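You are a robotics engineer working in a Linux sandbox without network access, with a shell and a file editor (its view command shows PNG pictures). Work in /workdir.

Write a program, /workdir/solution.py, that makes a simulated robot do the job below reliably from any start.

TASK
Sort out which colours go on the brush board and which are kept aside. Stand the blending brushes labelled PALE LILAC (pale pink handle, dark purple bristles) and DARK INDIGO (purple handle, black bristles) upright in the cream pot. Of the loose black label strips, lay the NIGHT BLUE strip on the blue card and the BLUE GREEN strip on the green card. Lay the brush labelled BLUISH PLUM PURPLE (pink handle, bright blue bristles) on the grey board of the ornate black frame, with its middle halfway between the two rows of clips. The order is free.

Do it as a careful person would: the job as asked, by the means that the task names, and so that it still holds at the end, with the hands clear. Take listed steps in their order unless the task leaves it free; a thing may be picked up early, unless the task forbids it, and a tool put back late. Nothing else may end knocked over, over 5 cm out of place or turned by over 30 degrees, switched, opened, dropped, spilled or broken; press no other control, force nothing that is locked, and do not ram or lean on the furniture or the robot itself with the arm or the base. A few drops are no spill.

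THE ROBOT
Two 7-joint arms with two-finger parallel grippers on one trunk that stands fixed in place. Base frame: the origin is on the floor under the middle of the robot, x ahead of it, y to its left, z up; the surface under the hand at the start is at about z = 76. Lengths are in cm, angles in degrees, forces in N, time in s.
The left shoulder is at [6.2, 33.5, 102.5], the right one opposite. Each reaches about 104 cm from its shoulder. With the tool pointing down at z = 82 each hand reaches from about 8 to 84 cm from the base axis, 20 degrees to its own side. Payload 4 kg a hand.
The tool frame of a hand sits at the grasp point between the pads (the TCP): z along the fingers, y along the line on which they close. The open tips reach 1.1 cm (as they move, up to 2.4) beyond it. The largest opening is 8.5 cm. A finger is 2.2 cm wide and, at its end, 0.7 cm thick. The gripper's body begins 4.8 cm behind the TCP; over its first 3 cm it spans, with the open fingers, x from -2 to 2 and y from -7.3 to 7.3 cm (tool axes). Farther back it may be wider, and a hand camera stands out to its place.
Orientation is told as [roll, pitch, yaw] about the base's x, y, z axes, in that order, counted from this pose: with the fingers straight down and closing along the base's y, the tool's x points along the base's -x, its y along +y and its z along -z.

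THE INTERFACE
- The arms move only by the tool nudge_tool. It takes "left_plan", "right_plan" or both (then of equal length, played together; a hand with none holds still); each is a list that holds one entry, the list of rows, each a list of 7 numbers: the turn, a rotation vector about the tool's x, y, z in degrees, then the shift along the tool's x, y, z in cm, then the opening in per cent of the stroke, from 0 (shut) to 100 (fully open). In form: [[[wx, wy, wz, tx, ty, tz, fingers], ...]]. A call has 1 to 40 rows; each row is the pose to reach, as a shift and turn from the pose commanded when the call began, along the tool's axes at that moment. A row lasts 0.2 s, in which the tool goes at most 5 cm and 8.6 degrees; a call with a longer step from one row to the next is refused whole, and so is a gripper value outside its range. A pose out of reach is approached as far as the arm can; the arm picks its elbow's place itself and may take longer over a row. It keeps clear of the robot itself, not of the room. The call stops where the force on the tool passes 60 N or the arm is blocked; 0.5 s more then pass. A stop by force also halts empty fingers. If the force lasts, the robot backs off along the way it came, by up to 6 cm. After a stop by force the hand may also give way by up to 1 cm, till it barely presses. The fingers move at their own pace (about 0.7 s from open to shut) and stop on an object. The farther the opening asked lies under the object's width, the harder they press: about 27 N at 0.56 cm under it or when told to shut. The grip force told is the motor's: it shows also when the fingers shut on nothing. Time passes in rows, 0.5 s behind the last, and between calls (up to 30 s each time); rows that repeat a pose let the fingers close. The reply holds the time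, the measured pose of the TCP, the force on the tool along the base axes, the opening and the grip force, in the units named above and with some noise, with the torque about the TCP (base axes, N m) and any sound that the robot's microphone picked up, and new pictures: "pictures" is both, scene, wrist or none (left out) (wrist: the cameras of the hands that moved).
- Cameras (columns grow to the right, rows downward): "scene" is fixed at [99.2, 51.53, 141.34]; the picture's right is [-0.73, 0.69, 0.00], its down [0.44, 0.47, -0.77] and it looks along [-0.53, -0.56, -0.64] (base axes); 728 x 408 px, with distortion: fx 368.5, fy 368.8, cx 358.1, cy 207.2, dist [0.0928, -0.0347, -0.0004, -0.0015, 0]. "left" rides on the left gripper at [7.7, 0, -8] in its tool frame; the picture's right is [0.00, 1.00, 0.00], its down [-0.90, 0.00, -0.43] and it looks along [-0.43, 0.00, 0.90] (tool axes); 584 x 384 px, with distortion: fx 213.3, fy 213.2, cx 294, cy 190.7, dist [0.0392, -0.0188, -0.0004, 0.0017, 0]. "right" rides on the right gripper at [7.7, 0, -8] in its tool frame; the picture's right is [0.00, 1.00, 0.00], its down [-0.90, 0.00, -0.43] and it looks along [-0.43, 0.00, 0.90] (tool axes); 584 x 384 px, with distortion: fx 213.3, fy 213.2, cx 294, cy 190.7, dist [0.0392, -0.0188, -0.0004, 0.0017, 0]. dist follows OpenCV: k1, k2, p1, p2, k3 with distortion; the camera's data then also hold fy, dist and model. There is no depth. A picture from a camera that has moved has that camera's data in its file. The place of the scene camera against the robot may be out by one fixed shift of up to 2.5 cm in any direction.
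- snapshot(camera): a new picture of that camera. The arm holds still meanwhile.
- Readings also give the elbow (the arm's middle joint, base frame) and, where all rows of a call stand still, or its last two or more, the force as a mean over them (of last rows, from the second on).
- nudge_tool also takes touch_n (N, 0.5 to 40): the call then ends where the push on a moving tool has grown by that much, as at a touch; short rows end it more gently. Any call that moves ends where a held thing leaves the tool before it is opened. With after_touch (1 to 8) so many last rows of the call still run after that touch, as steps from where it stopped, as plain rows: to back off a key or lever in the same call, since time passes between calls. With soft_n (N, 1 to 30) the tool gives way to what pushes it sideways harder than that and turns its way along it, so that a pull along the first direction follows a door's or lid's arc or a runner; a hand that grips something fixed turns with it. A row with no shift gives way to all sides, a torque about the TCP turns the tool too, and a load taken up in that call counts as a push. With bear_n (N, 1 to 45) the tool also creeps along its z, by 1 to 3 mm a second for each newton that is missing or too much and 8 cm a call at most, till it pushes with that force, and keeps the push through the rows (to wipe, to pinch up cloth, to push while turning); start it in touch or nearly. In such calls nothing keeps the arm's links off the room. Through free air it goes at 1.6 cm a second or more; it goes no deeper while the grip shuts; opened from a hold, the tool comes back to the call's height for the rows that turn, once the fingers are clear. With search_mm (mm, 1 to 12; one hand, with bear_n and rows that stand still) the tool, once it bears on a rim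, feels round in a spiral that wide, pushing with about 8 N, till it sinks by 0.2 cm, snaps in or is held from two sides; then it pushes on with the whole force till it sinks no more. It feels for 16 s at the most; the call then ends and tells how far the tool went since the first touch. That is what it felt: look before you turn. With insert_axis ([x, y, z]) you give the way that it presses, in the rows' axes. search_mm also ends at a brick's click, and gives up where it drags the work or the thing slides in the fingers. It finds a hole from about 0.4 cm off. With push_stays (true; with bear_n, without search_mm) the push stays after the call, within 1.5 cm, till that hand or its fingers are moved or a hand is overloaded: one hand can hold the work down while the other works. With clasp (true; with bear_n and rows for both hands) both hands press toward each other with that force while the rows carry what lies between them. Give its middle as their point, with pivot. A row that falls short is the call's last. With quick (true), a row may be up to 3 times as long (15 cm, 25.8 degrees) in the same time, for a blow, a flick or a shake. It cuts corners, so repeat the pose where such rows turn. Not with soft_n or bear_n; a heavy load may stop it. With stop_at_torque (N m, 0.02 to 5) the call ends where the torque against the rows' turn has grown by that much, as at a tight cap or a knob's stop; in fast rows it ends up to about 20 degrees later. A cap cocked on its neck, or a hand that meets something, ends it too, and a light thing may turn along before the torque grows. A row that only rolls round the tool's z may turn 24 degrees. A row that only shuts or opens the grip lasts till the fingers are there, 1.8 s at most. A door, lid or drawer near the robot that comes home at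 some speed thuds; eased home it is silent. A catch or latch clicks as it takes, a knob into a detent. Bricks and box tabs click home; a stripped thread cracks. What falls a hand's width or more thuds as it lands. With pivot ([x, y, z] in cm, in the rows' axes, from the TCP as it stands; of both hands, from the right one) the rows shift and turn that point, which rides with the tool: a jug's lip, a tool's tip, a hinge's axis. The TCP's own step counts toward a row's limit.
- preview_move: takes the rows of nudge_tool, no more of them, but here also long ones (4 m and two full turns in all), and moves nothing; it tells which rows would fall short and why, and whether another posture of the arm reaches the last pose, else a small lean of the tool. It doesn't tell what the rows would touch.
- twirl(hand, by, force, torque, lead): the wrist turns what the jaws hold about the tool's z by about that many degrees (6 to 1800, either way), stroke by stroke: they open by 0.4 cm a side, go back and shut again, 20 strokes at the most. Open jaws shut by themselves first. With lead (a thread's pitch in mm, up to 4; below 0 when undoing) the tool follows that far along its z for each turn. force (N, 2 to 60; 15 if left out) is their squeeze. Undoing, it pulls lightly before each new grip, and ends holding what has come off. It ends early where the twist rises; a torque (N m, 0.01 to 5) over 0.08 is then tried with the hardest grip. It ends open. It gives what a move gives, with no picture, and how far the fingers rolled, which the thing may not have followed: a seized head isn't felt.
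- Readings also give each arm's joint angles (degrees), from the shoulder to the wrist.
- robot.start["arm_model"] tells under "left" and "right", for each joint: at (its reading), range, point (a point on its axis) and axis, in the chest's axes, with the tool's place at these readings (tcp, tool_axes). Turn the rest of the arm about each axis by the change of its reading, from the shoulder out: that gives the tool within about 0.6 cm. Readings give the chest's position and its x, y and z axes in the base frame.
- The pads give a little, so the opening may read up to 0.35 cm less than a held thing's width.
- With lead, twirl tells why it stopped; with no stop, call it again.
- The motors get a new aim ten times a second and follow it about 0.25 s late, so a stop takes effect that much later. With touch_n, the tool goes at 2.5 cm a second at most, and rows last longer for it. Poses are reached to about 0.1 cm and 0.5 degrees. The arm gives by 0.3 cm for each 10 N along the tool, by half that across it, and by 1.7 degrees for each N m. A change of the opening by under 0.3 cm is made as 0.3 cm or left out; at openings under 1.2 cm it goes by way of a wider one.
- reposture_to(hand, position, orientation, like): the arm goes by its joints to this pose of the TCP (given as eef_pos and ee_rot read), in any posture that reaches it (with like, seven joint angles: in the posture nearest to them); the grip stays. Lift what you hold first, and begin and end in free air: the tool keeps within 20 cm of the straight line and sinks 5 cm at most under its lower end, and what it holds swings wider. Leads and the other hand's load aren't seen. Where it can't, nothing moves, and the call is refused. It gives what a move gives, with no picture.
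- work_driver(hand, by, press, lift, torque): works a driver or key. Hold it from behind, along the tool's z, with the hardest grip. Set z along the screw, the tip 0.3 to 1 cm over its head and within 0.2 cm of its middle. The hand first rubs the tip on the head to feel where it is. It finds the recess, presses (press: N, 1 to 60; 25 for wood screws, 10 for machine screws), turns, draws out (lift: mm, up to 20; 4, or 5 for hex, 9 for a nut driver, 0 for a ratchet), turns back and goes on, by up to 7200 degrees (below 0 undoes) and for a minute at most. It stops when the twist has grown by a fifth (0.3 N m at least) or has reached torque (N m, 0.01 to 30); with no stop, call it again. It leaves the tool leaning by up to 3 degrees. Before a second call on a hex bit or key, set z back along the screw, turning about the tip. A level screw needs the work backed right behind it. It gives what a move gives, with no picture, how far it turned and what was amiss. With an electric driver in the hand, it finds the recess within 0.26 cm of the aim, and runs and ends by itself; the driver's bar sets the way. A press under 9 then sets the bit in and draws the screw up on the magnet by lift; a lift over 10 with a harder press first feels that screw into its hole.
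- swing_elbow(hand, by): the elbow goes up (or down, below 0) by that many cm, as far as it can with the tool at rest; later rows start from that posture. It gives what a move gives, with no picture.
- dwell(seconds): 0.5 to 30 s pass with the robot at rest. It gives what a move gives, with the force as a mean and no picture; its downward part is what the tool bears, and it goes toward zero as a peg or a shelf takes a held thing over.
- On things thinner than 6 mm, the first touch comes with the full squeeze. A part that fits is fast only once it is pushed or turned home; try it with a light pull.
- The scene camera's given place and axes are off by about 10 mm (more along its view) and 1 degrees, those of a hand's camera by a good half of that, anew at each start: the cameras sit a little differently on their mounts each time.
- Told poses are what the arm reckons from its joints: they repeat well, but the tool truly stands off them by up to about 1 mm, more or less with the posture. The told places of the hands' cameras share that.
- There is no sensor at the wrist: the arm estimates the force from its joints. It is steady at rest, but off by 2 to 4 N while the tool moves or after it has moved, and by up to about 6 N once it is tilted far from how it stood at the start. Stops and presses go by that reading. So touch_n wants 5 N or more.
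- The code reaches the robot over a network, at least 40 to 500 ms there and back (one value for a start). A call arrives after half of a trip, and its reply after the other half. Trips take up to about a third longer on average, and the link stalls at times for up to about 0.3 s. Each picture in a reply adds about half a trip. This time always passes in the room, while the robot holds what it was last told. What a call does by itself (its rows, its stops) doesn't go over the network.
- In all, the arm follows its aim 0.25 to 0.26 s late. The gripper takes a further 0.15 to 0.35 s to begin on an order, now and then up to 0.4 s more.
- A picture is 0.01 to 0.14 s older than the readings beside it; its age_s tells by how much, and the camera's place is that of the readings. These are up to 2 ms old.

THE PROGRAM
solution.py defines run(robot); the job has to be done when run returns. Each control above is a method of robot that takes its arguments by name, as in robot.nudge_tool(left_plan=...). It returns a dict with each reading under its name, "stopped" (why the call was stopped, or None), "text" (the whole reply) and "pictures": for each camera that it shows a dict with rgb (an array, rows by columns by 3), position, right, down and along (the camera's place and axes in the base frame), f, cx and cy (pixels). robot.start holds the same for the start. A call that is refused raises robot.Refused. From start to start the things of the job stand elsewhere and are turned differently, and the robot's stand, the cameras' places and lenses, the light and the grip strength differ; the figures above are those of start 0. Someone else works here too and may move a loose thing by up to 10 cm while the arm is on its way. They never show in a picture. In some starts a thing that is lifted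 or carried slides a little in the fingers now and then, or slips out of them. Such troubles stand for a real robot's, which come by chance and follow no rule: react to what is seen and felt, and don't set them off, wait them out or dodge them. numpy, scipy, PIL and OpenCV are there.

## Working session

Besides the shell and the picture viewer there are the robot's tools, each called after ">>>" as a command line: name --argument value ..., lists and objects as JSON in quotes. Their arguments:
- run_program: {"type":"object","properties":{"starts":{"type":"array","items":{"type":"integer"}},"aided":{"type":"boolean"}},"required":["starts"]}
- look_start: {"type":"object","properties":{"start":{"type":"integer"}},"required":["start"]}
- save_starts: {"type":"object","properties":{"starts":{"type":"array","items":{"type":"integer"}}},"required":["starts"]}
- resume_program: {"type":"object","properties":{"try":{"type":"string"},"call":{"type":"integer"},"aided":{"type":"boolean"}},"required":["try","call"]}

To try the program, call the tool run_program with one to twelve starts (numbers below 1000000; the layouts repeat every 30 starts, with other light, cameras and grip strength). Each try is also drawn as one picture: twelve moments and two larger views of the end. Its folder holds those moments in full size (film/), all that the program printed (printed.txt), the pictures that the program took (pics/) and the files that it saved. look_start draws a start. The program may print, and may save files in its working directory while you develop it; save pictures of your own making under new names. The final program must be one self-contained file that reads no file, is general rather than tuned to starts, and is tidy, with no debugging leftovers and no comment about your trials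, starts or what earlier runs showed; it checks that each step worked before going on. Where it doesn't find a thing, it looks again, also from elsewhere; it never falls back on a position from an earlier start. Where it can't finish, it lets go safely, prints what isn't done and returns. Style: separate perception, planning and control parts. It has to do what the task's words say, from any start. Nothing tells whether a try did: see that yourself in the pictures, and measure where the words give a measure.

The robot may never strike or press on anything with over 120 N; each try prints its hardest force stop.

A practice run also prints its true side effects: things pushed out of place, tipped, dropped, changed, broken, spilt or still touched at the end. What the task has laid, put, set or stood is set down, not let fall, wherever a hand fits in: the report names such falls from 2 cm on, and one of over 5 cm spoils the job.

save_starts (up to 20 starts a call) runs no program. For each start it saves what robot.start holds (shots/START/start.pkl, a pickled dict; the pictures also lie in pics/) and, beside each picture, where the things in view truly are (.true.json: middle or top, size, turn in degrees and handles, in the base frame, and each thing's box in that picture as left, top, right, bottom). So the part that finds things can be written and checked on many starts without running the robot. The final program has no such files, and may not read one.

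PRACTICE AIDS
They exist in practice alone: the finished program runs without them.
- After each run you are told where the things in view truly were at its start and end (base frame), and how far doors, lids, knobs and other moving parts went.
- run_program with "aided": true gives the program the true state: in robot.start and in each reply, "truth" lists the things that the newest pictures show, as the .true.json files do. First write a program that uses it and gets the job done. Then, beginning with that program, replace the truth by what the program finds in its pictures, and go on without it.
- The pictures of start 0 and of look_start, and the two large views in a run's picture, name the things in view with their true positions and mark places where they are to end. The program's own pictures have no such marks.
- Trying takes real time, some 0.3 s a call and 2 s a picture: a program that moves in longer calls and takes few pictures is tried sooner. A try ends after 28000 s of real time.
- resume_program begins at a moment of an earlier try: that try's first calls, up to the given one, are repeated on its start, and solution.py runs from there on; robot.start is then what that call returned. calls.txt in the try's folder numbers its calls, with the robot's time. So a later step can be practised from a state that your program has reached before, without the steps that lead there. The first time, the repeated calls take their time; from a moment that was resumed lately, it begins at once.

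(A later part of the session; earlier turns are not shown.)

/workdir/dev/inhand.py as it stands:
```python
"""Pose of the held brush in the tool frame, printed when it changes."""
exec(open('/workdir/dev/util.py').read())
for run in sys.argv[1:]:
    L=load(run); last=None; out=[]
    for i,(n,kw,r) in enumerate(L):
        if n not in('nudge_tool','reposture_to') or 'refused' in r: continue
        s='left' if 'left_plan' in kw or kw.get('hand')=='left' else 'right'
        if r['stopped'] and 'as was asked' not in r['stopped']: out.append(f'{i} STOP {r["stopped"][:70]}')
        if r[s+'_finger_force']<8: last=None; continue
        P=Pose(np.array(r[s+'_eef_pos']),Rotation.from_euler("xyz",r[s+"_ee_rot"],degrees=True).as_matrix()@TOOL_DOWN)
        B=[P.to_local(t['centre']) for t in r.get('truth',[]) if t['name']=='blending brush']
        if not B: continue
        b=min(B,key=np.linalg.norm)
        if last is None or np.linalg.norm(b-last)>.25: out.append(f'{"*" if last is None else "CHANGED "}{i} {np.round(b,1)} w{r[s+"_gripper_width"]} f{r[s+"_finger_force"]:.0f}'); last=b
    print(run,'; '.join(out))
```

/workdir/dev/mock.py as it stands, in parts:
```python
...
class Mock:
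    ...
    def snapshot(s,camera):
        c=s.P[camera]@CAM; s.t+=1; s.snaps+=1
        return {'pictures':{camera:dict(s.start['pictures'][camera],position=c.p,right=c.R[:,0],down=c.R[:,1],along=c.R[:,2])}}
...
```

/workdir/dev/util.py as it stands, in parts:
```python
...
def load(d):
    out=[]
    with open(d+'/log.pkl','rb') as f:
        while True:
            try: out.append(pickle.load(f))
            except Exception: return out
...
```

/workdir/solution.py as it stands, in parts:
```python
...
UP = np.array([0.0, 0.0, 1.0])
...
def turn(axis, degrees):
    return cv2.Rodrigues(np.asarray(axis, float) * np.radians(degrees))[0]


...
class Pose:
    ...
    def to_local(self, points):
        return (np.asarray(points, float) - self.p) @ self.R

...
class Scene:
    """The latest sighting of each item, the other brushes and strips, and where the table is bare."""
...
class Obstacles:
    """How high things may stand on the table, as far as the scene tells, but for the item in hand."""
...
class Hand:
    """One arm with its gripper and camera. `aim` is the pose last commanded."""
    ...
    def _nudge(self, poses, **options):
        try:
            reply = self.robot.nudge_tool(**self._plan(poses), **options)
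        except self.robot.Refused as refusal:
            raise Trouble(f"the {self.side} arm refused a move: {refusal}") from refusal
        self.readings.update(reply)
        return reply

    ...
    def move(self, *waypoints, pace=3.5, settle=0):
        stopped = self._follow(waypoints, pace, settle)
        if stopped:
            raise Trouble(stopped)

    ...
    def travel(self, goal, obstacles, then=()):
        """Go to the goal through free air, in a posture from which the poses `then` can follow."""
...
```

View /workdir/v/m.png

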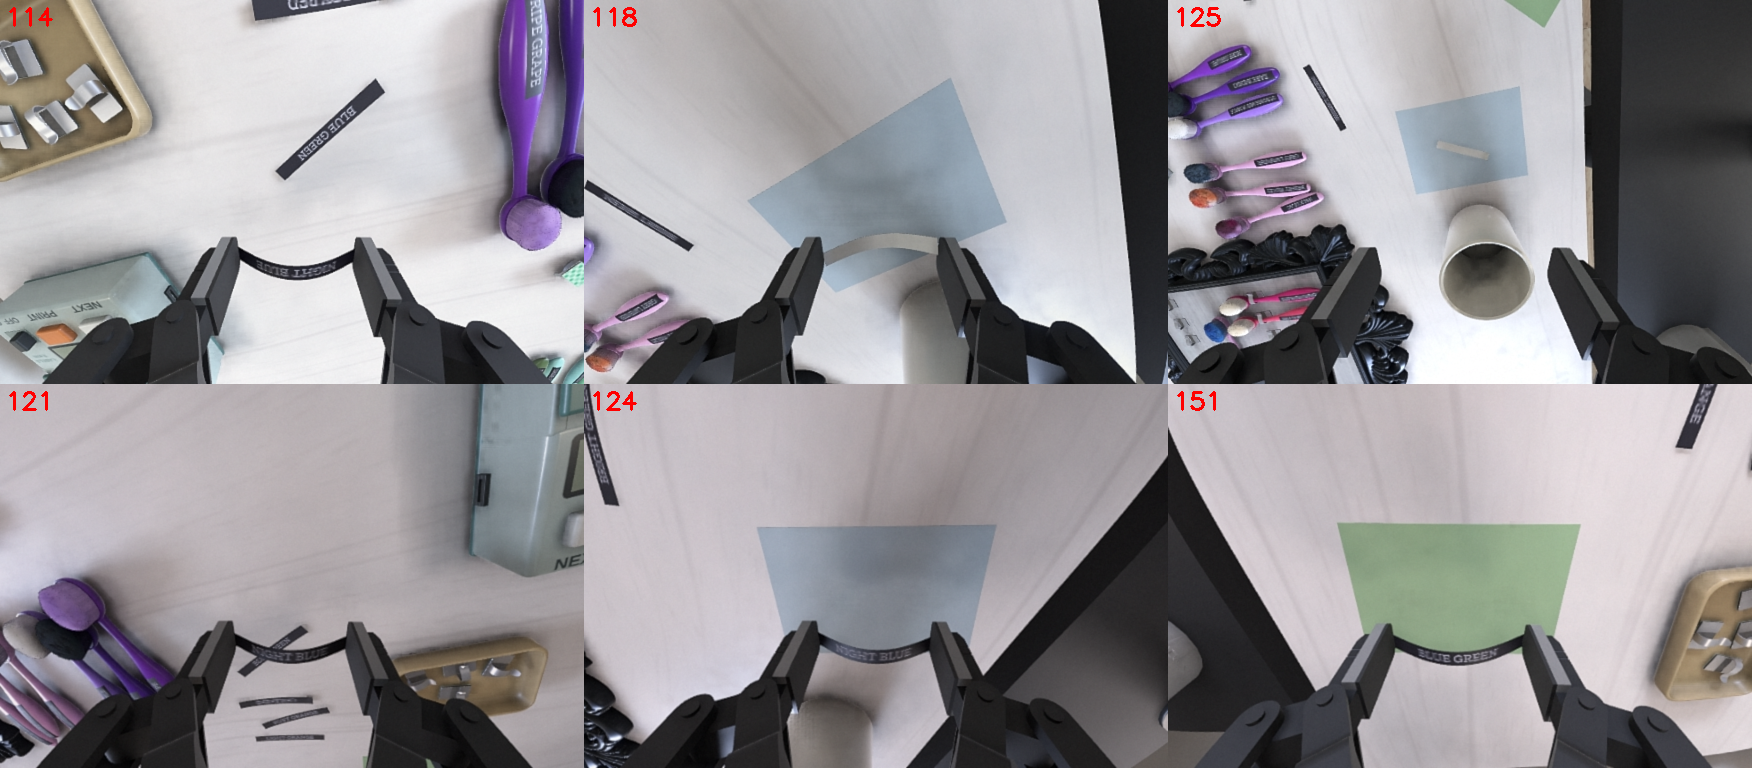

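```bash
cd /workdir && cat > dev/e9.py <<'EOF'
def run(robot):
    rd=dict(robot.start); h=Hand(robot,rd,'right'); h.opening=h.width
    def rep(tag):
        P=h.pose
        for t in rd.get('truth',[]):
            if t['name']=='label strip' and np.linalg.norm(P.to_local(t['centre'])-[0,0,1.5])<2.2:
                k=[k for k in t if 'corner' in k][0]; c=P.to_local(t[k]); m=P.to_local(t['centre'])-c.mean(0)
                print(tag,rd['time'],'w',h.width,'arch',m.round(1),'roll',round(np.degrees(np.arctan2(m[0],-m[2]))),'ends',c.mean(0).round(2)); return
        print(tag,rd['time'],'gone')
    robot.snapshot(camera='right')
    for k in range(10):
        rd.update(robot.dwell(seconds=4.0)); rep('rest')
EOF
cat src/[a-m]*.py dev/e9.py > solution.py; head -125 runs/018_start25/calls.txt | tail -15;  head -125 runs/018_start8/calls.txt | tail -8
```

```text
111 240.3 s nudge_tool
112 241.8 s nudge_tool
113 243.7 s nudge_tool
114 243.9 s snapshot
115 244.9 s preview_move
116 250.4 s nudge_tool
117 256.2 s nudge_tool
118 256.4 s snapshot
119 257.6 s nudge_tool
120 259.4 s nudge_tool
121 261.5 s nudge_tool
122 263.0 s nudge_tool
123 263.9 s preview_move
124 266.4 s nudge_tool
125 266.6 s snapshot
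118 233.3 s nudge_tool
119 234.7 s nudge_tool
120 236.4 s nudge_tool
121 236.5 s snapshot
122 237.4 s preview_move
123 242.0 s nudge_tool
124 242.1 s snapshot
125 243.1 s nudge_tool
```

>>> resume_program --try "018_start25" --call 113 --aided true

```text
start 25: the program ran to its end; ended at 291 s after 11 calls; force stops 0; side effects: label night is still touched; picture: runs/019_start25/film.png
truly, at the start (base frame, cm): blending brush middle [62.5, -2.9, 77.2], turned 9.0 degrees; brush pot middle [36.0, 5.2, 81.0], turned 126.0 degrees; blending brush middle [62.2, -17.9, 77.2], turned 4.0 degrees; label strip middle [65.8, -33.6, 76.1], its own corners [[66.3, -30.3, 76.3], [64.5, -36.6, 76.3], [65.3, -36.9, 76.3], [67.1, -30.6, 76.3]], 100% lying open; blank card middle [36.0, -7.0, 76.0], turned -90.0 degrees; label strip middle [61.2, -30.6, 76.1], its own corners [[59.1, -27.5, 76.1], [62.5, -34.1, 76.1], [63.3, -33.7, 76.1], [59.9, -27.1, 76.1]], 100% lying open; blank card middle [27.8, -26.1, 76.0], turned 50.0 degrees; blending brush middle [62.6, -12.3, 77.2], turned 1.0 degrees; board middle top [79.5, 19.0, 76.9], turned -90.0 degrees; label strip middle [49.2, -28.7, 76.0], its own corners [[49.5, -25.0, 76.1], [48.0, -32.2, 76.1], [48.9, -32.4, 76.1], [50.4, -25.2, 76.1]], 100% lying open; label strip middle [51.0, -15.0, 76.0], its own corners [[49.7, -11.5, 76.1], [51.5, -18.7, 76.1], [52.3, -18.5, 76.1], [50.5, -11.3, 76.1]], 100% lying open; label strip middle [52.4, -30.2, 76.1], its own corners [[51.5, -26.8, 76.2], [52.4, -33.7, 76.2], [53.3, -33.6, 76.2], [52.4, -26.7, 76.2]], 100% lying open; label strip middle [55.2, -29.1, 76.1], its own corners [[55.3, -25.6, 76.2], [54.2, -32.5, 76.3], [55.1, -32.6, 76.3], [56.2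, -25.7, 76.2]], 100% lying open; loose clip tongue middle [55.7, -41.7, 77.1], turned to -0.0 degrees (shut 0.0, open 28.0); loose clip tongue middle [53.0, -44.8, 77.1], turned to -0.0 degrees (shut 0.0, open 28.0); adhesive clip middle [55.7, -41.8, 76.5], turned -78.0 degrees
truly, at the end (base frame, cm): blending brush middle [62.5, -2.9, 77.2], turned 9.0 degrees; brush pot middle [36.0, 5.2, 81.0], turned 126.0 degrees; blending brush middle [62.2, -17.9, 77.2], turned 4.0 degrees; label strip middle [65.7, -33.7, 81.0], its own corners [[66.1, -30.7, 80.4], [64.5, -36.4, 80.2], [65.4, -36.7, 80.3], [67.0, -30.9, 80.4]], 100% lying open; blank card middle [36.0, -7.0, 76.0], turned -90.0 degrees; label strip middle [61.2, -30.6, 76.1], its own corners [[59.1, -27.5, 76.1], [62.5, -34.1, 76.1], [63.3, -33.7, 76.1], [59.9, -27.1, 76.1]], 100% lying open; blank card middle [27.8, -26.1, 76.0], turned 50.0 degrees; blending brush middle [77.7, 18.9, 78.1], turned -90.0 degrees; board middle top [79.5, 19.0, 76.9], turned -90.0 degrees; label strip middle [55.2, -29.1, 76.1], its own corners [[55.3, -25.6, 76.2], [54.2, -32.5, 76.3], [55.1, -32.6, 76.3], [56.2, -25.7, 76.2]], 100% lying open; loose clip tongue middle [55.7, -41.7, 77.1], turned to -0.0 degrees (shut 0.0, open 28.0); adhesive clip middle [55.7, -41.8, 76.5], turned -78.0 degrees; backing paper middle [55.7, -41.8, 76.4], turned -78.0 degrees; next key middle [68.3, -47.8, 80.2], slid to -0.0 (shut 0.0, open 0.3); blending brush middle [64.4, -20.3, 77.2], turned 7.0 degrees; label strip middle [52.4, -30.2, 76.1], its own corners [[51.5, -26.8, 76.2], [52.4, -33.7, 76.2], [53.3, -33.6, 76.2], [52.4, -26.7, 76.2]], 100% lying open
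truly, parts that move: loose clip tongue turns from 0 (shut) to 28 (open) degrees: -0 at the start, -0 to -0 on the way, -0 at the end; loose clip tongue turns from 0 (shut) to 28 (open) degrees: -0 at the start, -0 to -0 on the way, -0 at the end; loose clip tongue turns from 0 (shut) to 28 (open) degrees: -0 at the start, -0 to -0 on the way, -0 at the end; loose clip tongue turns from 0 (shut) to 28 (open) degrees: -0 at the start, -0 to -0 on the way, -0 at the end; loose clip tongue turns from 0 (shut) to 28 (open) degrees: -0 at the start, -0 to -0 on the way, -0 at the end; loose clip tongue turns from 0 (shut) to 28 (open) degrees: -0 at the start, -0 to -0 on the way, -0 at the end; next key slides from 0 (shut) to 3 (open) mm: -0 at the start, -0 to -0 on the way, -0 at the end; label printer lid turns from 0 (shut) to 110 (open) degrees: -0 at the start, -0 to -0 on the way, -0 at the end
rest 248.7 w 6.16 arch [ 0.  -0.  -0.7] roll 3 ends [ 0.01 -0.    1.48]
rest 253.4 w 6.16 arch [ 0.  -0.  -0.7] roll 3 ends [ 0.01 -0.    1.46]
rest 258.1 w 6.16 arch [ 0.  -0.  -0.7] roll 3 ends [ 0.01 -0.    1.46]
rest 262.9 w 6.16 arch [ 0.  -0.  -0.7] roll 3 ends [ 0.01 -0.    1.48]
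rest 267.6 w 6.16 arch [ 0.  -0.  -0.7] roll 3 ends [ 0.01 -0.    1.46]
rest 272.3 w 6.16 arch [ 0.  -0.  -0.7] roll 3 ends [ 0.01 -0.    1.48]
rest 277.0 w 6.16 arch [ 0.  -0.  -0.7] roll 3 ends [ 0.01 -0.    1.46]
rest 281.7 w 6.16 arch [ 0.  -0.  -0.7] roll 3 ends [ 0.01 -0.    1.48]
rest 286.4 w 6.16 arch [ 0.  -0.  -0.7] roll 3 ends [ 0.01 -0.    1.48]
rest 291.1 w 6.16 arch [ 0.  -0.  -0.7] roll 3 ends [ 0.01 -0.    1.46]
```

```bash
cd /workdir && python3 - <<'EOF'
import pickle
L=[]
with open('runs/018_start25/log.pkl','rb') as f:
    for i in range(1100): L.append(pickle.load(f))
with open('runs/018_start25/log_short.pkl','wb') as f:
    for x in L: pickle.dump(x,f)
import numpy as np
rows=[np.round(L[i][1]['right_plan'][0],3).tolist() for i in (116,117)]
print(np.round(rows[1],1))
s=open('dev/e9.py').read().split("    for k in range(10)")[0]
s+=f'''    ROWS={rows}
    start=h.aim; poses=[]; base=h.aim
    for rows in ROWS:
        poses+=[base@Pose(np.array(r[3:6]),Rotation.from_rotvec(r[:3],degrees=True).as_matrix()) for r in rows]; base=poses[-1]
    h.opening=ROWS[0][0][6]*.085
    n=len(ROWS[0])
    h._nudge(poses[:n]); h.aim=poses[n-1]; rep('first')
    for k in range(n,len(poses),4):
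        h._nudge(poses[k:k+4]); h.aim=poses[k:k+4][-1]; rep('piece %s'%h.aim.p.round(0))
    for trip in range(3):
        h.move(*poses[::-1],start); rep('back')
        h.move(*poses); rep('forth')
'''
open('dev/e10.py','w').write(s)
EOF
mv runs/018_start25/log_short.pkl runs/018_start25/log.pkl; cat src/[a-m]*.py dev/e10.py > solution.py
```

```text
[[ -0.   -0.    5.8  -0.6  -0.5  -1.   73.4]
 [ -0.   -0.   11.7  -1.2  -1.   -3.   73.4]
 [ -0.   -0.   19.5  -2.   -1.6  -5.   73.4]
 [ -0.   -0.   25.4  -2.5  -2.   -5.   73.4]
 [ -0.   -0.   31.3  -3.1  -2.5  -5.3  73.4]
 [ -0.   -0.   37.2  -3.7  -2.9  -5.3  73.4]
 [ -0.   -0.   45.1  -4.5  -3.4  -5.3  73.4]
 [ -0.   -0.   51.   -5.1  -3.7  -5.3  73.4]
 [ -0.   -0.   57.   -5.6  -4.1  -5.3  73.4]
 [ -0.   -0.   65.   -6.4  -4.5  -5.3  73.4]
 [ -0.   -0.   71.   -7.   -4.8  -5.3  73.4]
 [ -0.   -0.   77.   -7.6  -5.1  -5.3  73.4]
 [ -0.   -0.   83.   -8.1  -5.4  -5.3  73.4]
 [ -0.   -0.   89.   -8.7  -5.7  -5.3  73.4]
 [ -0.   -0.   93.1  -9.1  -5.9  -5.3  73.4]
 [ -0.   -0.   97.1  -9.4  -6.   -5.3  73.4]
 [ -0.   -0.  103.1 -10.   -6.3  -5.3  73.4]
 [ -0.   -0.  109.2 -10.5  -6.5  -5.3  73.4]
 [ -0.   -0.  115.3 -11.1  -6.7  -5.3  73.4]
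 [ -0.   -0.  121.4 -11.6  -6.9  -5.3  73.4]
 [ -0.   -0.  127.5 -12.2  -7.1  -5.3  73.4]
 [ -0.   -0.  127.5 -12.2  -7.1  -2.5  73.4]
 [ -0.   -0.  127.5 -12.2  -7.1   0.3  73.4]
 [ -0.   -0.  127.5 -12.2  -7.1   3.   73.4]
 [ -0.   -0.  127.5 -12.2  -7.1   3.   73.4]]
```

>>> resume_program --try "018_start25" --call 113 --aided true

```text
start 25: the program ran to its end; ended at 328 s after 21 calls; force stops 0; side effects: label night is still touched; picture: runs/020_start25/film.png
truly, at the start (base frame, cm): blending brush middle [62.5, -2.9, 77.2], turned 9.0 degrees; brush pot middle [36.0, 5.2, 81.0], turned 126.0 degrees; blending brush middle [62.2, -17.9, 77.2], turned 4.0 degrees; label strip middle [65.8, -33.6, 76.1], its own corners [[66.3, -30.3, 76.3], [64.5, -36.6, 76.3], [65.3, -36.9, 76.3], [67.1, -30.6, 76.3]], 100% lying open; blank card middle [36.0, -7.0, 76.0], turned -90.0 degrees; label strip middle [61.2, -30.6, 76.1], its own corners [[59.1, -27.5, 76.1], [62.5, -34.1, 76.1], [63.3, -33.7, 76.1], [59.9, -27.1, 76.1]], 100% lying open; blank card middle [27.8, -26.1, 76.0], turned 50.0 degrees; blending brush middle [62.6, -12.3, 77.2], turned 1.0 degrees; board middle top [79.5, 19.0, 76.9], turned -90.0 degrees; label strip middle [49.2, -28.7, 76.0], its own corners [[49.5, -25.0, 76.1], [48.0, -32.2, 76.1], [48.9, -32.4, 76.1], [50.4, -25.2, 76.1]], 100% lying open; label strip middle [51.0, -15.0, 76.0], its own corners [[49.7, -11.5, 76.1], [51.5, -18.7, 76.1], [52.3, -18.5, 76.1], [50.5, -11.3, 76.1]], 100% lying open; label strip middle [52.4, -30.2, 76.1], its own corners [[51.5, -26.8, 76.2], [52.4, -33.7, 76.2], [53.3, -33.6, 76.2], [52.4, -26.7, 76.2]], 100% lying open; label strip middle [55.2, -29.1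, 76.1], its own corners [[55.3, -25.6, 76.2], [54.2, -32.5, 76.3], [55.1, -32.6, 76.3], [56.2, -25.7, 76.2]], 100% lying open; loose clip tongue middle [55.7, -41.7, 77.1], turned to -0.0 degrees (shut 0.0, open 28.0); loose clip tongue middle [53.0, -44.8, 77.1], turned to -0.0 degrees (shut 0.0, open 28.0); adhesive clip middle [55.7, -41.8, 76.5], turned -78.0 degrees
truly, at the end (base frame, cm): blending brush middle [62.5, -2.9, 77.2], turned 9.0 degrees; brush pot middle [36.0, 5.2, 81.0], turned 126.0 degrees; blending brush middle [62.2, -17.9, 77.2], turned 4.0 degrees; label strip middle [35.9, -7.0, 79.5], its own corners [[33.3, -5.5, 80.3], [38.9, -7.7, 80.0], [38.5, -8.4, 80.2], [32.9, -6.3, 80.3]], 100% lying open; blank card middle [36.0, -7.0, 76.0], turned -90.0 degrees; label strip middle [61.2, -30.6, 76.1], its own corners [[59.1, -27.5, 76.1], [62.5, -34.1, 76.1], [63.3, -33.7, 76.1], [59.9, -27.1, 76.1]], 100% lying open; blank card middle [27.8, -26.1, 76.0], turned 50.0 degrees; blending brush middle [77.7, 18.9, 78.1], turned -90.0 degrees; board middle top [79.5, 19.0, 76.9], turned -90.0 degrees; label strip middle [51.0, -15.0, 76.0], its own corners [[49.7, -11.5, 76.1], [51.5, -18.7, 76.1], [52.3, -18.5, 76.1], [50.5, -11.3, 76.1]], 100% lying open; label strip middle [49.2, -28.7, 76.0], its own corners [[49.5, -25.0, 76.1], [48.0, -32.2, 76.1], [48.9, -32.4, 76.1], [50.4, -25.2, 76.1]], 100% lying open; label strip middle [52.4, -30.2, 76.1], its own corners [[51.5, -26.8, 76.2], [52.4, -33.7, 76.2], [53.3, -33.6, 76.2], [52.4, -26.7, 76.2]], 100% lying open; blending brush middle [62.8, -9.4, 77.2], turned -1.0 degrees; label strip middle [55.2, -29.1, 76.1], its own corners [[55.3, -25.6, 76.2], [54.2, -32.5, 76.3], [55.1, -32.6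, 76.3], [56.2, -25.7, 76.2]], 100% lying open; blending brush middle [63.7, -6.0, 77.2], turned -5.0 degrees; blending brush middle [62.9, -15.3, 77.2], turned 5.0 degrees
truly, parts that move: loose clip tongue turns from 0 (shut) to 28 (open) degrees: -0 at the start, -0 to -0 on the way, -0 at the end; loose clip tongue turns from 0 (shut) to 28 (open) degrees: -0 at the start, -0 to -0 on the way, -0 at the end; next key slides from 0 (shut) to 3 (open) mm: -0 at the start, -0 to -0 on the way, -0 at the end; loose clip tongue turns from 0 (shut) to 28 (open) degrees: -0 at the start, -0 to -0 on the way, -0 at the end; loose clip tongue turns from 0 (shut) to 28 (open) degrees: -0 at the start, -0 to -0 on the way, -0 at the end
first 249.5 w 6.16 arch [ 0.1 -0.  -0.7] roll 9 ends [-0.   -0.04  1.4 ]
piece [ 46. -11.  90.] 251.0 w 6.16 arch [ 0.1 -0.  -0.7] roll 10 ends [ 0.03 -0.04  1.42]
piece [43. -9. 90.] 252.5 w 6.16 arch [-0.7  0.1  0. ] roll -94 ends [-0.03 -0.02  1.48]
piece [41. -8. 90.] 254.1 w 6.16 arch [-0.2  0.   0.7] roll -164 ends [-0.   -0.03  1.56]
piece [39. -8. 90.] 255.6 w 6.16 arch [0.1 0.  0.7] roll 174 ends [0.03 0.02 1.56]
piece [36. -7. 90.] 257.1 w 6.16 arch [ 0.  -0.1  0.7] roll 178 ends [0.01 0.02 1.58]
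piece [36. -7. 82.] 258.6 w 6.16 arch [-0.   0.   0.8] roll -177 ends [0.   0.01 1.54]
piece [36. -7. 82.] 259.5 w 6.16 arch [-0.   0.   0.7] roll -178 ends [-0.02 -0.    1.58]
back 270.9 w 6.16 arch [-0.   0.1  0.7] roll -178 ends [ 0.02 -0.02  1.54]
forth 282.3 w 6.16 arch [-0.1  0.   0.7] roll -169 ends [-0.01 -0.    1.57]
back 294.1 w 6.16 arch [-0.2  0.   0.7] roll -166 ends [-0.    0.03  1.56]
forth 305.4 w 6.16 arch [-0.1 -0.1  0.7] roll -176 ends [-0.04  0.04  1.6 ]
back 316.9 w 6.16 arch [-0.2  0.   0.7] roll -165 ends [ 0.   -0.02  1.57]
forth 328.2 w 6.16 arch [-0.   0.   0.7] roll -176 ends [-0.    0.04  1.57]
```

```bash
cd /workdir && ls dev; for f in dev/e[3-6].py; do echo "== $f"; cat $f | head -50 | cut -c1-200; done; grep -h "" runs/00[4-8]_start0/printed.txt | cut -c1-220 | head -60
```

```text
base.py
e1.py
e10.py
e2.py
e3.py
e4.py
e5.py
e6.py
e7.py
e8.py
e9.py
ed.py
ev.py
ev_pot.py
ev_read.py
ev_rim.py
ev_rim2.py
hist.py
inhand.py
kin_test.py
lg.py
logwrap.py
mock.py
show.py
strip_hist.py
t1.py
t2.py
t3.py
t4.py
tr.py
util.py
== dev/e3.py
def run(robot):
    h=H(robot)
    h.go('left',[35,55,112],rpy(0,0,0))
    h.go('right',[55,-14,88],rpy(0,0,-90))
    pot=np.array([40.9,18.0])
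    for cc,yaw,lean,az in [((62.2,-17.9),4,5,60),((62.6,-12.3),1,10,115)]:
        A=14
        a=np.radians(yaw); ax=np.array([np.cos(a),np.sin(a),0]); g=np.array([*cc,76.6])+2.2*ax
        R=rpy(0,-A,yaw-180); z=R[:,2]; p=g-z*2.2
        h.go('right',[55,-14,95],rpy(0,0,-120))
        h.go('right',p-4*z,R,w=2.0,hold=2)
        h.go('right',p,speed=1,hold=2)
        h.go('right',w=0,hold=3); t=h.near('blending brush',g)
        p,R=h.pose('right'); foot=R.T@(np.array([*cc,76.6])-7.45*ax-p)
        h.go('right',d=[0,0,8],speed=1,hold=2)
        h.go('right',[45,-12,95],rpy(0,0,-90),speed=2)
        R=rpy(0,90-A-lean,az-180); u=np.array([np.cos(np.radians(az)),np.sin(np.radians(az))])
        h.go('right',[45,-3,99],R,speed=2)
        f=np.array([*(pot+u*(3.0-9.4*np.tan(np.radians(lean)))),89])
        h.go('right',f-R@foot,speed=2)
        h.go('right',d=[0,0,-11],speed=2)
        h.go('right',d=[0,0,-3],speed=0.1,touch_n=5); print(h.near('blending brush',pot+u*3))
        h.go('right',d=[0,0,0.05],hold=2)
        h.go('right',w=1.4,hold=6,pic='wrist'); print(h.near('blending brush',pot+u*3))
        h.go('right',d=-R[:,2]*3,speed=0.3);
        h.go('right',d=-R[:,2]*6+[0,0,3],speed=1,pic='both'); print(h.near('blending brush',pot+u*3))
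        h.last=robot.dwell(seconds=30);  print(h.near('blending brush',pot+u*3))
        h.go('right',d=-R[:,2]*6+[0,0,7])
    h.go('right',[45,-24,105],rpy(0,0,-120))
    h.go('left',[42,18,96],rpy(0,25,0),pic='both')
    for k in range(4):
        h.last=robot.dwell(seconds=30);  print([(t['centre'],t['tilt']) for t in h.last['truth'] if t.get('tilt',0)>10])
== dev/e4.py
import pickle,time
def look_pose(point,height,facing,pitch):
    R=tool_axes(facing,pitch)
    return pose_with([7.7,0,-8],at_height(point,76+height),R)
def run(robot):
    shots=[robot.start]
    arms={s:ArmModel(robot.start,s) for s in('left','right')}
    def rep(s,pose):
        q=arms[s].posture(pose)
        if q is None: print('none',pose.p); return
        o=Rotation.from_matrix(pose.R@TOOL_DOWN).as_euler('xyz',degrees=True)
        t=time.time()
        try: L=robot.reposture_to(hand=s,position=pose.p.tolist(),orientation=o.tolist(),like=q.joints.tolist())
        except robot.Refused as e: print('refused',e); return
        print(s,pose.p.round(1),o.round(),q.joints.round(),'->',L[s+'_eef_pos'],L[s+'_ee_rot'],L[s+'_joint angles'],L['time'],L['stopped'],round(time.time()-t,1),[k for k in L if not k.startswith(('le
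        return True
    for s,sg in(('left',1),('right',-1)):
        rep(s,Pose(np.array([28,sg*60,110.]),tool_axes(-sg*90)))
    for s,sg in(('left',1),('right',-1)):
        for pt,hgt,f,pitch in [((48,sg*22),40,180+sg*5,15),((58,sg*12),28,-sg*90,5),((58,sg*16),38,0,20),((54,sg*10),26,0,12),((54,sg*12),28,sg*80,20)]:
            if rep(s,look_pose(pt,hgt,f,pitch)):
                shots.append(robot.snapshot(camera=s))
        rep(s,Pose(np.array([28,sg*60,110.]),tool_axes(-sg*90)))
    print(shots[-1]['text'],list(shots[-1]))
    pickle.dump(shots,open('shots.pkl','wb'))
== dev/e5.py
import pickle,time
def look_pose(point,height,facing,pitch):
    return pose_with([7.7,0,-8],at_height(point,76+height),tool_axes(facing,pitch))
def run(robot):
    shots=[robot.start]; rd=dict(robot.start)
    H={s:Hand(robot,rd,s) for s in('left','right')}
    rng=np.random.default_rng(int(rd['left_eef_pos'][0]*100))
    T=robot.start['truth']
    def snap(s): shots.append(robot.snapshot(camera=s)); pickle.dump(shots,open('shots.pkl','wb'))
    print(robot.preview_move(left_plan=[[[0,0,0,1,0,0,100]]])['text'])
    H['right'].travel(H['right'].rest)
    for s,sg in(('left',1),('right',-1)):
        h=H[s]
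        for pt,hgt,f,pitch in [((42,sg*22),40,180+sg*15,18),((56,sg*12),28,-sg*90,5),((62,sg*18),36,0,22),((54,sg*12),28,sg*70,20)]:
            h.travel(look_pose(pt,hgt,f,pitch)); snap(s)
        if s=='left':
            b=[t for t in T if t['name']=='board middle'][0]['top']
            h.travel(look_pose(np.array(b)-[5,0,0],27,0,25)); snap(s)
            h.travel(h.rest)
    B=[t for t in T if t['name']=='blending brush'][:3]
    St=[t for t in T if t['name']=='label strip']
    for t in St[:4]:
        h.travel(look_pose(np.array(t['centre'])+[2,0,0],15,170,10)); snap('right')
    for k,t in enumerate(B):
        ax=heading(t['yaw']); g=at_height(t['centre'],76.35)+1.9*ax
        h.travel(look_pose(g-2*ax,19,t['yaw'],20)); snap('right')
        G=pose_with([0,0,2.4],g,tool_axes(t['yaw'],12))
        h.opening=1.6; h.move_exactly(G.raised(4)); h.move(G,pace=1); h.grip(0); print(h.width)
        try:
            h.move(G.raised(6),pace=1)
            P=Pose(np.array([45,-22+k*9,91.]),turn(heading(20),rng.uniform(-50,10))@tool_axes(rng.uniform(0,60),rng.uniform(0,50)))
            h.move(P,pace=2)
        except Trouble as e: print(e, rd['text'])
        h.grip(8.5)
    h.travel(look_pose((42,-12),30,0,20)); snap('right')
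    B=[t for t in shots[-1]['truth'] if t['name']=='blending brush'][:3]
    for t in B:
        print(t)
        h.travel(look_pose(np.array(t['centre'])-[2,0,0],24,0,20)); snap('right')
== dev/e6.py
import pickle,time
def look_pose(point, distance, facing, pitch, ray=12.0):
    along = np.array([-np.sin(np.radians(ray)), 0.0, np.cos(np.radians(ray))])
    return pose_with(CAMERA_ON_TOOL + distance * along, point, tool_axes(facing, pitch))
def plan_look(h, point, distance):
    best=(-np.inf,None)
    for facing,pitch in itertools.product(range(0,360,15),range(-28,43,10)):
        pose=look_pose(point,distance,facing,pitch)
        if pose.to_base([0,0,1.2])[2]<81.5: continue
        p=h.model.posture(pose)
        if p is None: continue
        sc=min(p.ease,15)-0.8*abs(pitch-12)-0.1*np.abs(p.joints-h.joints).max()
        if sc>best[0]: best=(sc,pose,facing,pitch)
    return best[1]
def run(robot):
    rd=dict(robot.start)
    H={s:Hand(robot,rd,s) for s in('left','right')}
    rng=np.random.default_rng(int(rd['left_eef_pos'][0]*100))
    T=robot.start['truth']
    def snap(s): return robot.snapshot(camera=s)
    def look(h,p,d): h.travel(plan_look(h,np.array(p),d)); return snap(h.side)
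    H['right'].travel(H['right'].rest)
    B=[t for t in T if t['name']=='blending brush'][:3]
    St=[t for t in T if t['name']=='label strip']
    for s,sg in(('left',1),('right',-1)):
        h=H[s]
        for pt,hgt,f,pitch in [((40,sg*22),42,180+sg*15,18),((56,sg*12),28,-sg*90,5),((62,sg*18),36,0,22),((54,sg*12),28,sg*70,20)]:
            h.travel(pose_with(CAMERA_ON_TOOL,at_height(pt,76+hgt),tool_axes(f,pitch))); snap(s)
        if s=='left':
            look(h,[t for t in T if t['name']=='board middle'][0]['top'],30)
            look(h,B[2]['centre'],20)
            look(h,np.array([t for t in T if t['name']=='brush pot'][0]['centre'])+[0,0,5],24)
            h.travel(h.rest)
    for t in St:
        look(h,t['centre'],13)
    for k,t in enumerate(B):
      try:
        ax=heading(t['yaw']); g=at_height(t['centre'],76.1)+1.9*ax
        look(h,t['centre'],20)
        G=pose_with([-1.1,0,2.4],g-1.1*ax,tool_axes(t['yaw'],8))
        h.travel(G.raised(6)); snap('right')
        h.opening=1.6; h.move_exactly(G.raised(3.5),pace=0.5); h.move(G,pace=1); h.grip(0); print(h.width)
        h.move(G.raised(6),pace=1); snap('right')
        P=Pose(np.array([45,-22+k*9,91.]),turn(heading(20),rng.uniform(-50,10))@tool_axes(rng.uniform(0,60),rng.uniform(0,50)))
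        h.move(P,pace=2)
      except Trouble as e: print(e)
      h.grip(8.5)
    r=look(h,(42,-12,76),32)
    for t in [t for t in r['truth'] if t['name']=='blending brush'][:3]:
        look(h,t['centre'],20)
go r [ 61.2 -30.6  82. ] -> [61.25, -30.59, 81.96] [-0.2, 0.2, -63.0] F [-0.4, -1.8, 0.5] w 2.05 0.1 None 
go r [ 61.2 -30.6  78.8] -> [61.21, -30.58, 78.77] [-0.1, 0.0, -63.0] F [2.3, -2.7, -0.8] w 2.05 0.0 None 
go r [ 61.2  -30.6   78.33] -> [61.26, -30.6, 78.39] [0.0, 0.0, -63.0] F [1.2, -2.7, 2.7] w 2.05 0.0 None 
go r [ 61.2  -30.6   78.33] -> [61.26, -30.59, 78.41] [0.0, 0.0, -63.0] F [1.0, -2.6, 3.4] w 1.08 0.9 None 
{'centre': [61.2, -30.6, 76.1], 'top_z': 76.1, 'own_corners': [[59.1, -27.5, 76.1], [62.5, -34.2, 76.1], [63.3, -33.7, 76.1], [59.9, -27.1, 76.1]], 'lies_open': 1.0}
go r [ 61.2  -30.6   78.33] -> [61.3, -30.57, 78.41] [0.1, 0.0, -63.0] F [2.0, -1.9, 2.9] w 0.78 0.0 None 
{'centre': [61.3, -30.6, 76.3], 'top_z': 76.6, 'own_corners': [[59.1, -27.6, 76.0], [62.8, -34.0, 76.0], [63.6, -33.5, 76.2], [59.8, -27.1, 76.0]], 'lies_open': 1.0}
go r [ 61.2 -30.6  81. ] -> [61.25, -30.52, 81.01] [0.0, 0.0, -63.0] F [1.0, -3.4, -2.9] w 0.81 0.1 None 
{'centre': [61.2, -30.6, 76.3], 'top_z': 76.6, 'own_corners': [[59.0, -27.6, 76.0], [62.7, -34.0, 76.0], [63.4, -33.6, 76.2], [59.8, -27.2, 76.0]], 'lies_open': 1.0}
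go r [ 35.5 -30.5  81. ] -> [35.51, -30.49, 80.99] [0.0, 0.0, -63.0] F [2.1, -1.7, 0.1] w 0.81 0.1 None 
{'centre': [49.2, -28.7, 76.0], 'top_z': 76.1, 'own_corners': [[49.5, -25.0, 76.1], [48.0, -32.2, 76.1], [48.9, -32.4, 76.1], [50.4, -25.2, 76.1]], 'lies_open': 1.0}
go r [ 35.5  -30.5   78.55] -> [35.47, -30.47, 78.5] [0.0, 0.0, -63.0] F [2.7, -2.2, -0.5] w 0.81 0.1 None 
go r [ 35.5  -30.5   78.55] -> [35.48, -30.47, 78.51] [0.0, 0.0, -63.0] F [2.7, -2.2, -0.5] w 2.01 0.0 None 
go r [ 35.5 -30.5  84. ] -> [35.52, -30.49, 83.91] [0.0, 0.0, -63.0] F [-0.3, -1.7, -1.4] w 2.01 0.0 None 
{'centre': [49.2, -28.7, 76.0], 'top_z': 76.1, 'own_corners': [[49.5, -25.0, 76.1], [48.0, -32.2, 76.1], [48.9, -32.4, 76.1], [50.4, -25.2, 76.1]], 'lies_open': 1.0}
go r [ 65.8 -33.6  82. ] -> [65.84, -33.54, 82.0] [-0.1, 0.1, -105.8] F [-0.3, -2.6, 0.0] w 2.01 0.1 None 
go r [ 65.8 -33.6  78.8] -> [65.82, -33.59, 78.76] [-0.1, 0.1, -105.8] F [1.2, -2.8, -0.7] w 2.01 0.0 None 
go r [ 65.8  -33.6   78.33] -> [65.83, -33.59, 78.39] [0.0, 0.0, -105.8] F [1.4, -3.2, 2.1] w 2.01 0.1 None 
go r [ 65.8  -33.6   78.33] -> [65.88, -33.6, 78.41] [0.0, 0.0, -105.9] F [2.9, -3.8, 2.7] w 1.27 0.1 None 
{'centre': [65.8, -33.6, 76.1], 'top_z': 76.3, 'own_corners': [[66.3, -30.3, 76.3], [64.5, -36.6, 76.3], [65.3, -36.9, 76.3], [67.1, -30.6, 76.3]], 'lies_open': 1.0}
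go r [ 65.8  -33.6   78.33] -> [65.87, -33.59, 78.4] [0.1, 0.0, -105.9] F [3.1, -3.9, 3.6] w 0.71 0.1 None 
{'centre': [65.8, -33.6, 76.2], 'top_z': 76.5, 'own_corners': [[66.2, -30.4, 76.0], [64.7, -36.7, 76.0], [65.5, -36.9, 76.1], [67.0, -30.6, 76.0]], 'lies_open': 1.0}
go r [ 65.8 -33.6  81. ] -> [65.78, -33.56, 80.99] [0.0, 0.0, -105.9] F [0.3, -2.7, -1.0] w 0.78 0.2 None 
{'centre': [65.8, -33.6, 76.2], 'top_z': 76.5, 'own_corners': [[66.2, -30.4, 76.0], [64.7, -36.7, 76.0], [65.5, -36.9, 76.1], [67.0, -30.6, 76.0]], 'lies_open': 1.0}
go r [ 33.1 -11.1  81. ] -> [33.1, -11.06, 80.98] [0.0, 0.0, -105.9] F [2.9, -1.7, 0.8] w 0.78 0.0 None 
{'centre': [51.0, -15.0, 76.0], 'top_z': 76.1, 'own_corners': [[49.7, -11.5, 76.1], [51.5, -18.8, 76.1], [52.3, -18.5, 76.1], [50.5, -11.3, 76.1]], 'lies_open': 1.0}
go r [ 33.1  -11.1   78.55] -> [33.1, -11.09, 78.55] [0.0, 0.0, -105.8] F [2.1, -2.9, 2.0] w 0.78 0.0 None 
go r [ 33.1  -11.1   78.55] -> [33.1, -11.1, 78.56] [0.0, 0.0, -105.9] F [2.1, -2.9, 1.9] w 1.95 0.1 None 
go r [ 33.1 -11.1  84. ] -> [33.13, -11.1, 83.99] [0.0, 0.0, -105.9] F [1.1, -2.2, -1.5] w 1.95 0.0 None 
{'centre': [51.0, -15.0, 76.0], 'top_z': 76.1, 'own_corners': [[49.7, -11.5, 76.1], [51.5, -18.8, 76.1], [52.3, -18.5, 76.1], [50.5, -11.3, 76.1]], 'lies_open': 1.0}
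go r [ 65.8 -33.6  82. ] -> [65.85, -33.59, 81.98] [0.1, -0.2, -106.0] F [0.1, -1.2, 0.7] w 2.05 0.1 None 
go r [ 65.8 -33.6  78.8] -> [65.83, -33.56, 78.8] [0.0, -0.2, -105.9] F [0.9, -2.2, -1.1] w 2.05 0.0 None 
go r [ 65.8  -33.6   78.33] -> [65.86, -33.56, 78.39] [0.1, -0.1, -106.0] F [1.8, -1.5, 2.9] w 2.05 0.1 None 
go r [ 65.8  -33.6   78.33] -> [65.85, -33.54, 78.4] [0.1, -0.1, -106.0] F [0.8, -0.6, 3.7] w 0.12 27.8 None 
{'centre': [65.9, -33.6, 76.1], 'top_z': 76.5, 'own_corners': [[66.4, -30.4, 76.0], [64.6, -36.6, 76.1], [65.5, -36.9, 76.0], [67.3, -30.7, 76.0]], 'lies_open': 0.75}
go r [ 65.8 -33.6  81. ] -> [65.81, -33.51, 80.99] [0.1, -0.1, -106.0] F [1.2, -1.1, -1.4] w 0.12 26.7 None 
{'centre': [65.8, -33.6, 78.7], 'top_z': 79.1, 'own_corners': [[66.4, -30.4, 78.5], [64.5, -36.5, 78.6], [65.4, -36.8, 78.4], [67.3, -30.8, 78.6]], 'lies_open': 0.76}
go r [ 33.1 -11.1  81. ] -> [33.12, -11.11, 81.02] [0.1, -0.1, -106.0] F [3.5, -3.2, -0.9] w 0.12 27.1 None 
{'centre': [33.1, -11.2, 78.7], 'top_z': 79.1, 'own_corners': [[33.7, -8.0, 78.5], [31.8, -14.1, 78.6], [32.6, -14.4, 78.5], [34.6, -8.4, 78.6]], 'lies_open': 0.78}
go r [ 33.1  -11.1   78.55] -> [33.05, -11.06, 78.51] [0.1, -0.2, -106.0] F [2.2, -1.8, -0.1] w 0.12 26.3 None 
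go r [ 33.1  -11.1   78.55] -> [33.06, -11.06, 78.51] [0.1, -0.2, -106.0] F [2.2, -1.8, -0.1] w 3.04 0.0 None 
go r [ 33.1 -11.1  81. ] -> [33.13, -11.05, 81.03] [0.1, -0.1, -106.0] F [1.3, -2.5, -0.5] w 3.04 0.2 None 
{'centre': [33.1, -11.1, 76.2], 'top_z': 76.6, 'own_corners': [[33.6, -7.9, 76.1], [31.8, -14.1, 76.1], [32.6, -14.4, 76.1], [34.4, -8.2, 76.1]], 'lies_open': 0.84}
go r [ 33.1 -11.1  81. ] -> [33.12, -11.05, 81.02] [0.1, -0.2, -106.0] F [1.3, -2.6, -0.4] w 3.04 0.1 None 
{'centre': [33.1, -11.1, 76.2], 'top_z': 76.6, 'own_corners': [[33.6, -7.9, 76.1], [31.8, -14.1, 76.1], [32.6, -14.4, 76.1], [34.4, -8.2, 76.1]], 'lies_open': 0.84}
go r [ 49.2 -28.7  81. ] -> [49.23, -28.64, 80.95] [0.1, -0.1, -11.9] F [0.7, -1.4, -1.4] w 2.05 0.2 None 
go r [ 49.2 -28.7  78.8] -> [49.26, -28.66, 78.77] [0.1, -0.1, -11.9] F [1.2, -1.0, 1.2] w 2.05 0.0 None 
go r [ 49.2  -28.7   78.36] -> [49.26, -28.67, 78.47] [0.1, -0.1, -11.9] F [1.5, -3.2, 2.7] w 2.05 0.1 None 
{'centre': [49.2, -28.7, 76.0], 'top_z': 76.1, 'own_corners': [[49.5, -25.0, 76.1], [48.0, -32.2, 76.1], [48.9, -32.4, 76.1], [50.4, -25.2, 76.1]], 'lies_open': 1.0}
go r [ 45.37 -31.53  78.36] -> [45.37, -31.51, 78.47] [0.1, -0.1, -11.9] F [3.1, -1.5, 3.0] w 2.05 0.1 None 
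{'centre': [45.3, -31.5, 76.0], 'top_z': 76.1, 'own_corners': [[45.6, -27.9, 76.1], [44.1, -35.0, 76.1], [45.0, -35.2, 76.1], [46.5, -28.1, 76.1]], 'lies_open': 1.0} {'centre': [35.5, -30.5, 76.0], 'size': [10.5, 14.8, 0
go r [ 41.53 -34.37  78.36] -> [41.54, -34.3, 78.48] [0.1, -0.1, -11.9] F [3.6, -1.4, 2.1] w 2.05 0.2 None 
{'centre': [41.5, -34.3, 76.0], 'top_z': 76.2, 'own_corners': [[41.8, -30.7, 76.2], [40.3, -37.8, 76.1], [41.2, -38.0, 76.1], [42.7, -30.9, 76.2]], 'lies_open': 1.0} {'centre': [34.2, -30.5, 76.0], 'size': [10.5, 14.8, 0
go r [ 37.7  -37.2   78.36] -> [37.76, -37.19, 78.49] [0.1, -0.1, -11.9] F [2.1, -0.1, 2.1] w 2.05 0.0 None 
{'centre': [37.7, -37.2, 76.0], 'top_z': 76.2, 'own_corners': [[38.0, -33.6, 76.2], [36.5, -40.7, 76.1], [37.4, -40.9, 76.1], [38.9, -33.8, 76.2]], 'lies_open': 1.0} {'centre': [31.8, -30.2, 76.0], 'size': [10.5, 14.8, 0
go r [ 37.7 -37.2  81. ] -> [37.74, -37.22, 80.95] [0.1, -0.1, -11.9] F [0.9, -1.7, -2.8] w 2.05 0.0 None 
{'centre': [37.5, -37.2, 76.0], 'top_z': 76.1, 'own_corners': [[38.3, -33.6, 76.1], [35.9, -40.5, 76.1], [36.7, -40.8, 76.1], [39.2, -33.9, 76.1]], 'lies_open': 1.0}
go r [ 65.8 -33.6  81. ] -> [65.8, -33.56, 81.0] [0.1, -0.3, -15.9] F [0.0, -2.5, 0.5] w 7.25 0.1 None 
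go r [ 65.8 -33.6  78.3] -> [65.84, -33.52, 78.29] [0.0, -0.1, -16.0] F [1.4, -2.3, -0.3] w 7.25 0.0 None 
go r [ 65.8 -33.6  77. ] -> [65.86, -33.58, 77.53] [0.0, -0.1, -16.0] F [1.1, -1.0, 2.8] w 7.25 0.1 stopped in row 10 (right hand): the force on the tool changed by as much as was asked; the commanded pose now lies on th
```

```bash
cd /workdir && python3 - <<'EOF'
s=open('dev/e9.py').read().split("    for k in range(10)")[0]
s+='''    start=h.aim; ob=Obstacles(Scene())
    h.opening=6.15
    A=Pose(np.array([40,-25,86.]),turn(UP,-100)@start.R); B=Pose(np.array([55,-10,90.]),turn(UP,100)@start.R)
    for trip in range(7):
        h.travel(A,ob); rep('A')
        h.travel(B,ob); rep('B')
'''
open('dev/e11.py','w').write(s)
import pickle
with open('runs/018_start8/log.pkl','rb') as f:
    L=[pickle.load(f) for i in range(125)]
print(L[120][1]['right_plan'][0][-1][6]*.085)
open('dev/e11.py','w').write(s.replace('6.15',repr(L[120][1]['right_plan'][0][-1][6]*.085)))
EOF
cat src/[a-m]*.py dev/e11.py > solution.py; python3 dev/inhand.py runs/018_start{8,11,20,25} 2>&1 | cut -c1-200 | head -40
```

```text
6.245118211357661
runs/018_start8 *46 [-1.9  0.1  1.3] w0.76 f35; *175 [-1.8  0.1  1.2] w0.76 f35; *194 [ 3.  -0.1  6.3] w2.55 f35; CHANGED 197 [2.5 0.1 5.9] w2.52 f35; *223 [-1.6  0.1  1.4] w0.81 f35; *243 [2.9 0.1 6.
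runs/018_start11 *43 [-1.7 -0.   1.2] w0.76 f28; *159 [-1.8  0.   1.3] w0.76 f29; *178 [2.9 0.  6.1] w2.55 f29; *210 [-0.9 -0.   1.3] w0.95 f29; *232 [2.9 0.1 6.2] w2.49 f28
runs/018_start20 *44 [-1.9 -0.1  1.3] w0.71 f26; *159 [-1.9 -0.   1.3] w0.76 f26; *178 [ 3.  -0.   6.2] w2.56 f26; CHANGED 185 [2.7 0.  6.2] w2.52 f26; *211 [-1.8 -0.   1.2] w0.76 f26; *230 [2.8 0.  6
runs/018_start25 *43 [-1.6 -0.   1.1] w0.76 f38; 918 STOP stopped in row 3 (right hand): the arm was blocked (hand on something ; *962 [-1.9 -0.   1.4] w0.76 f39; *981 [2.9 0.  6.2] w2.55 f39; *1010 [
```

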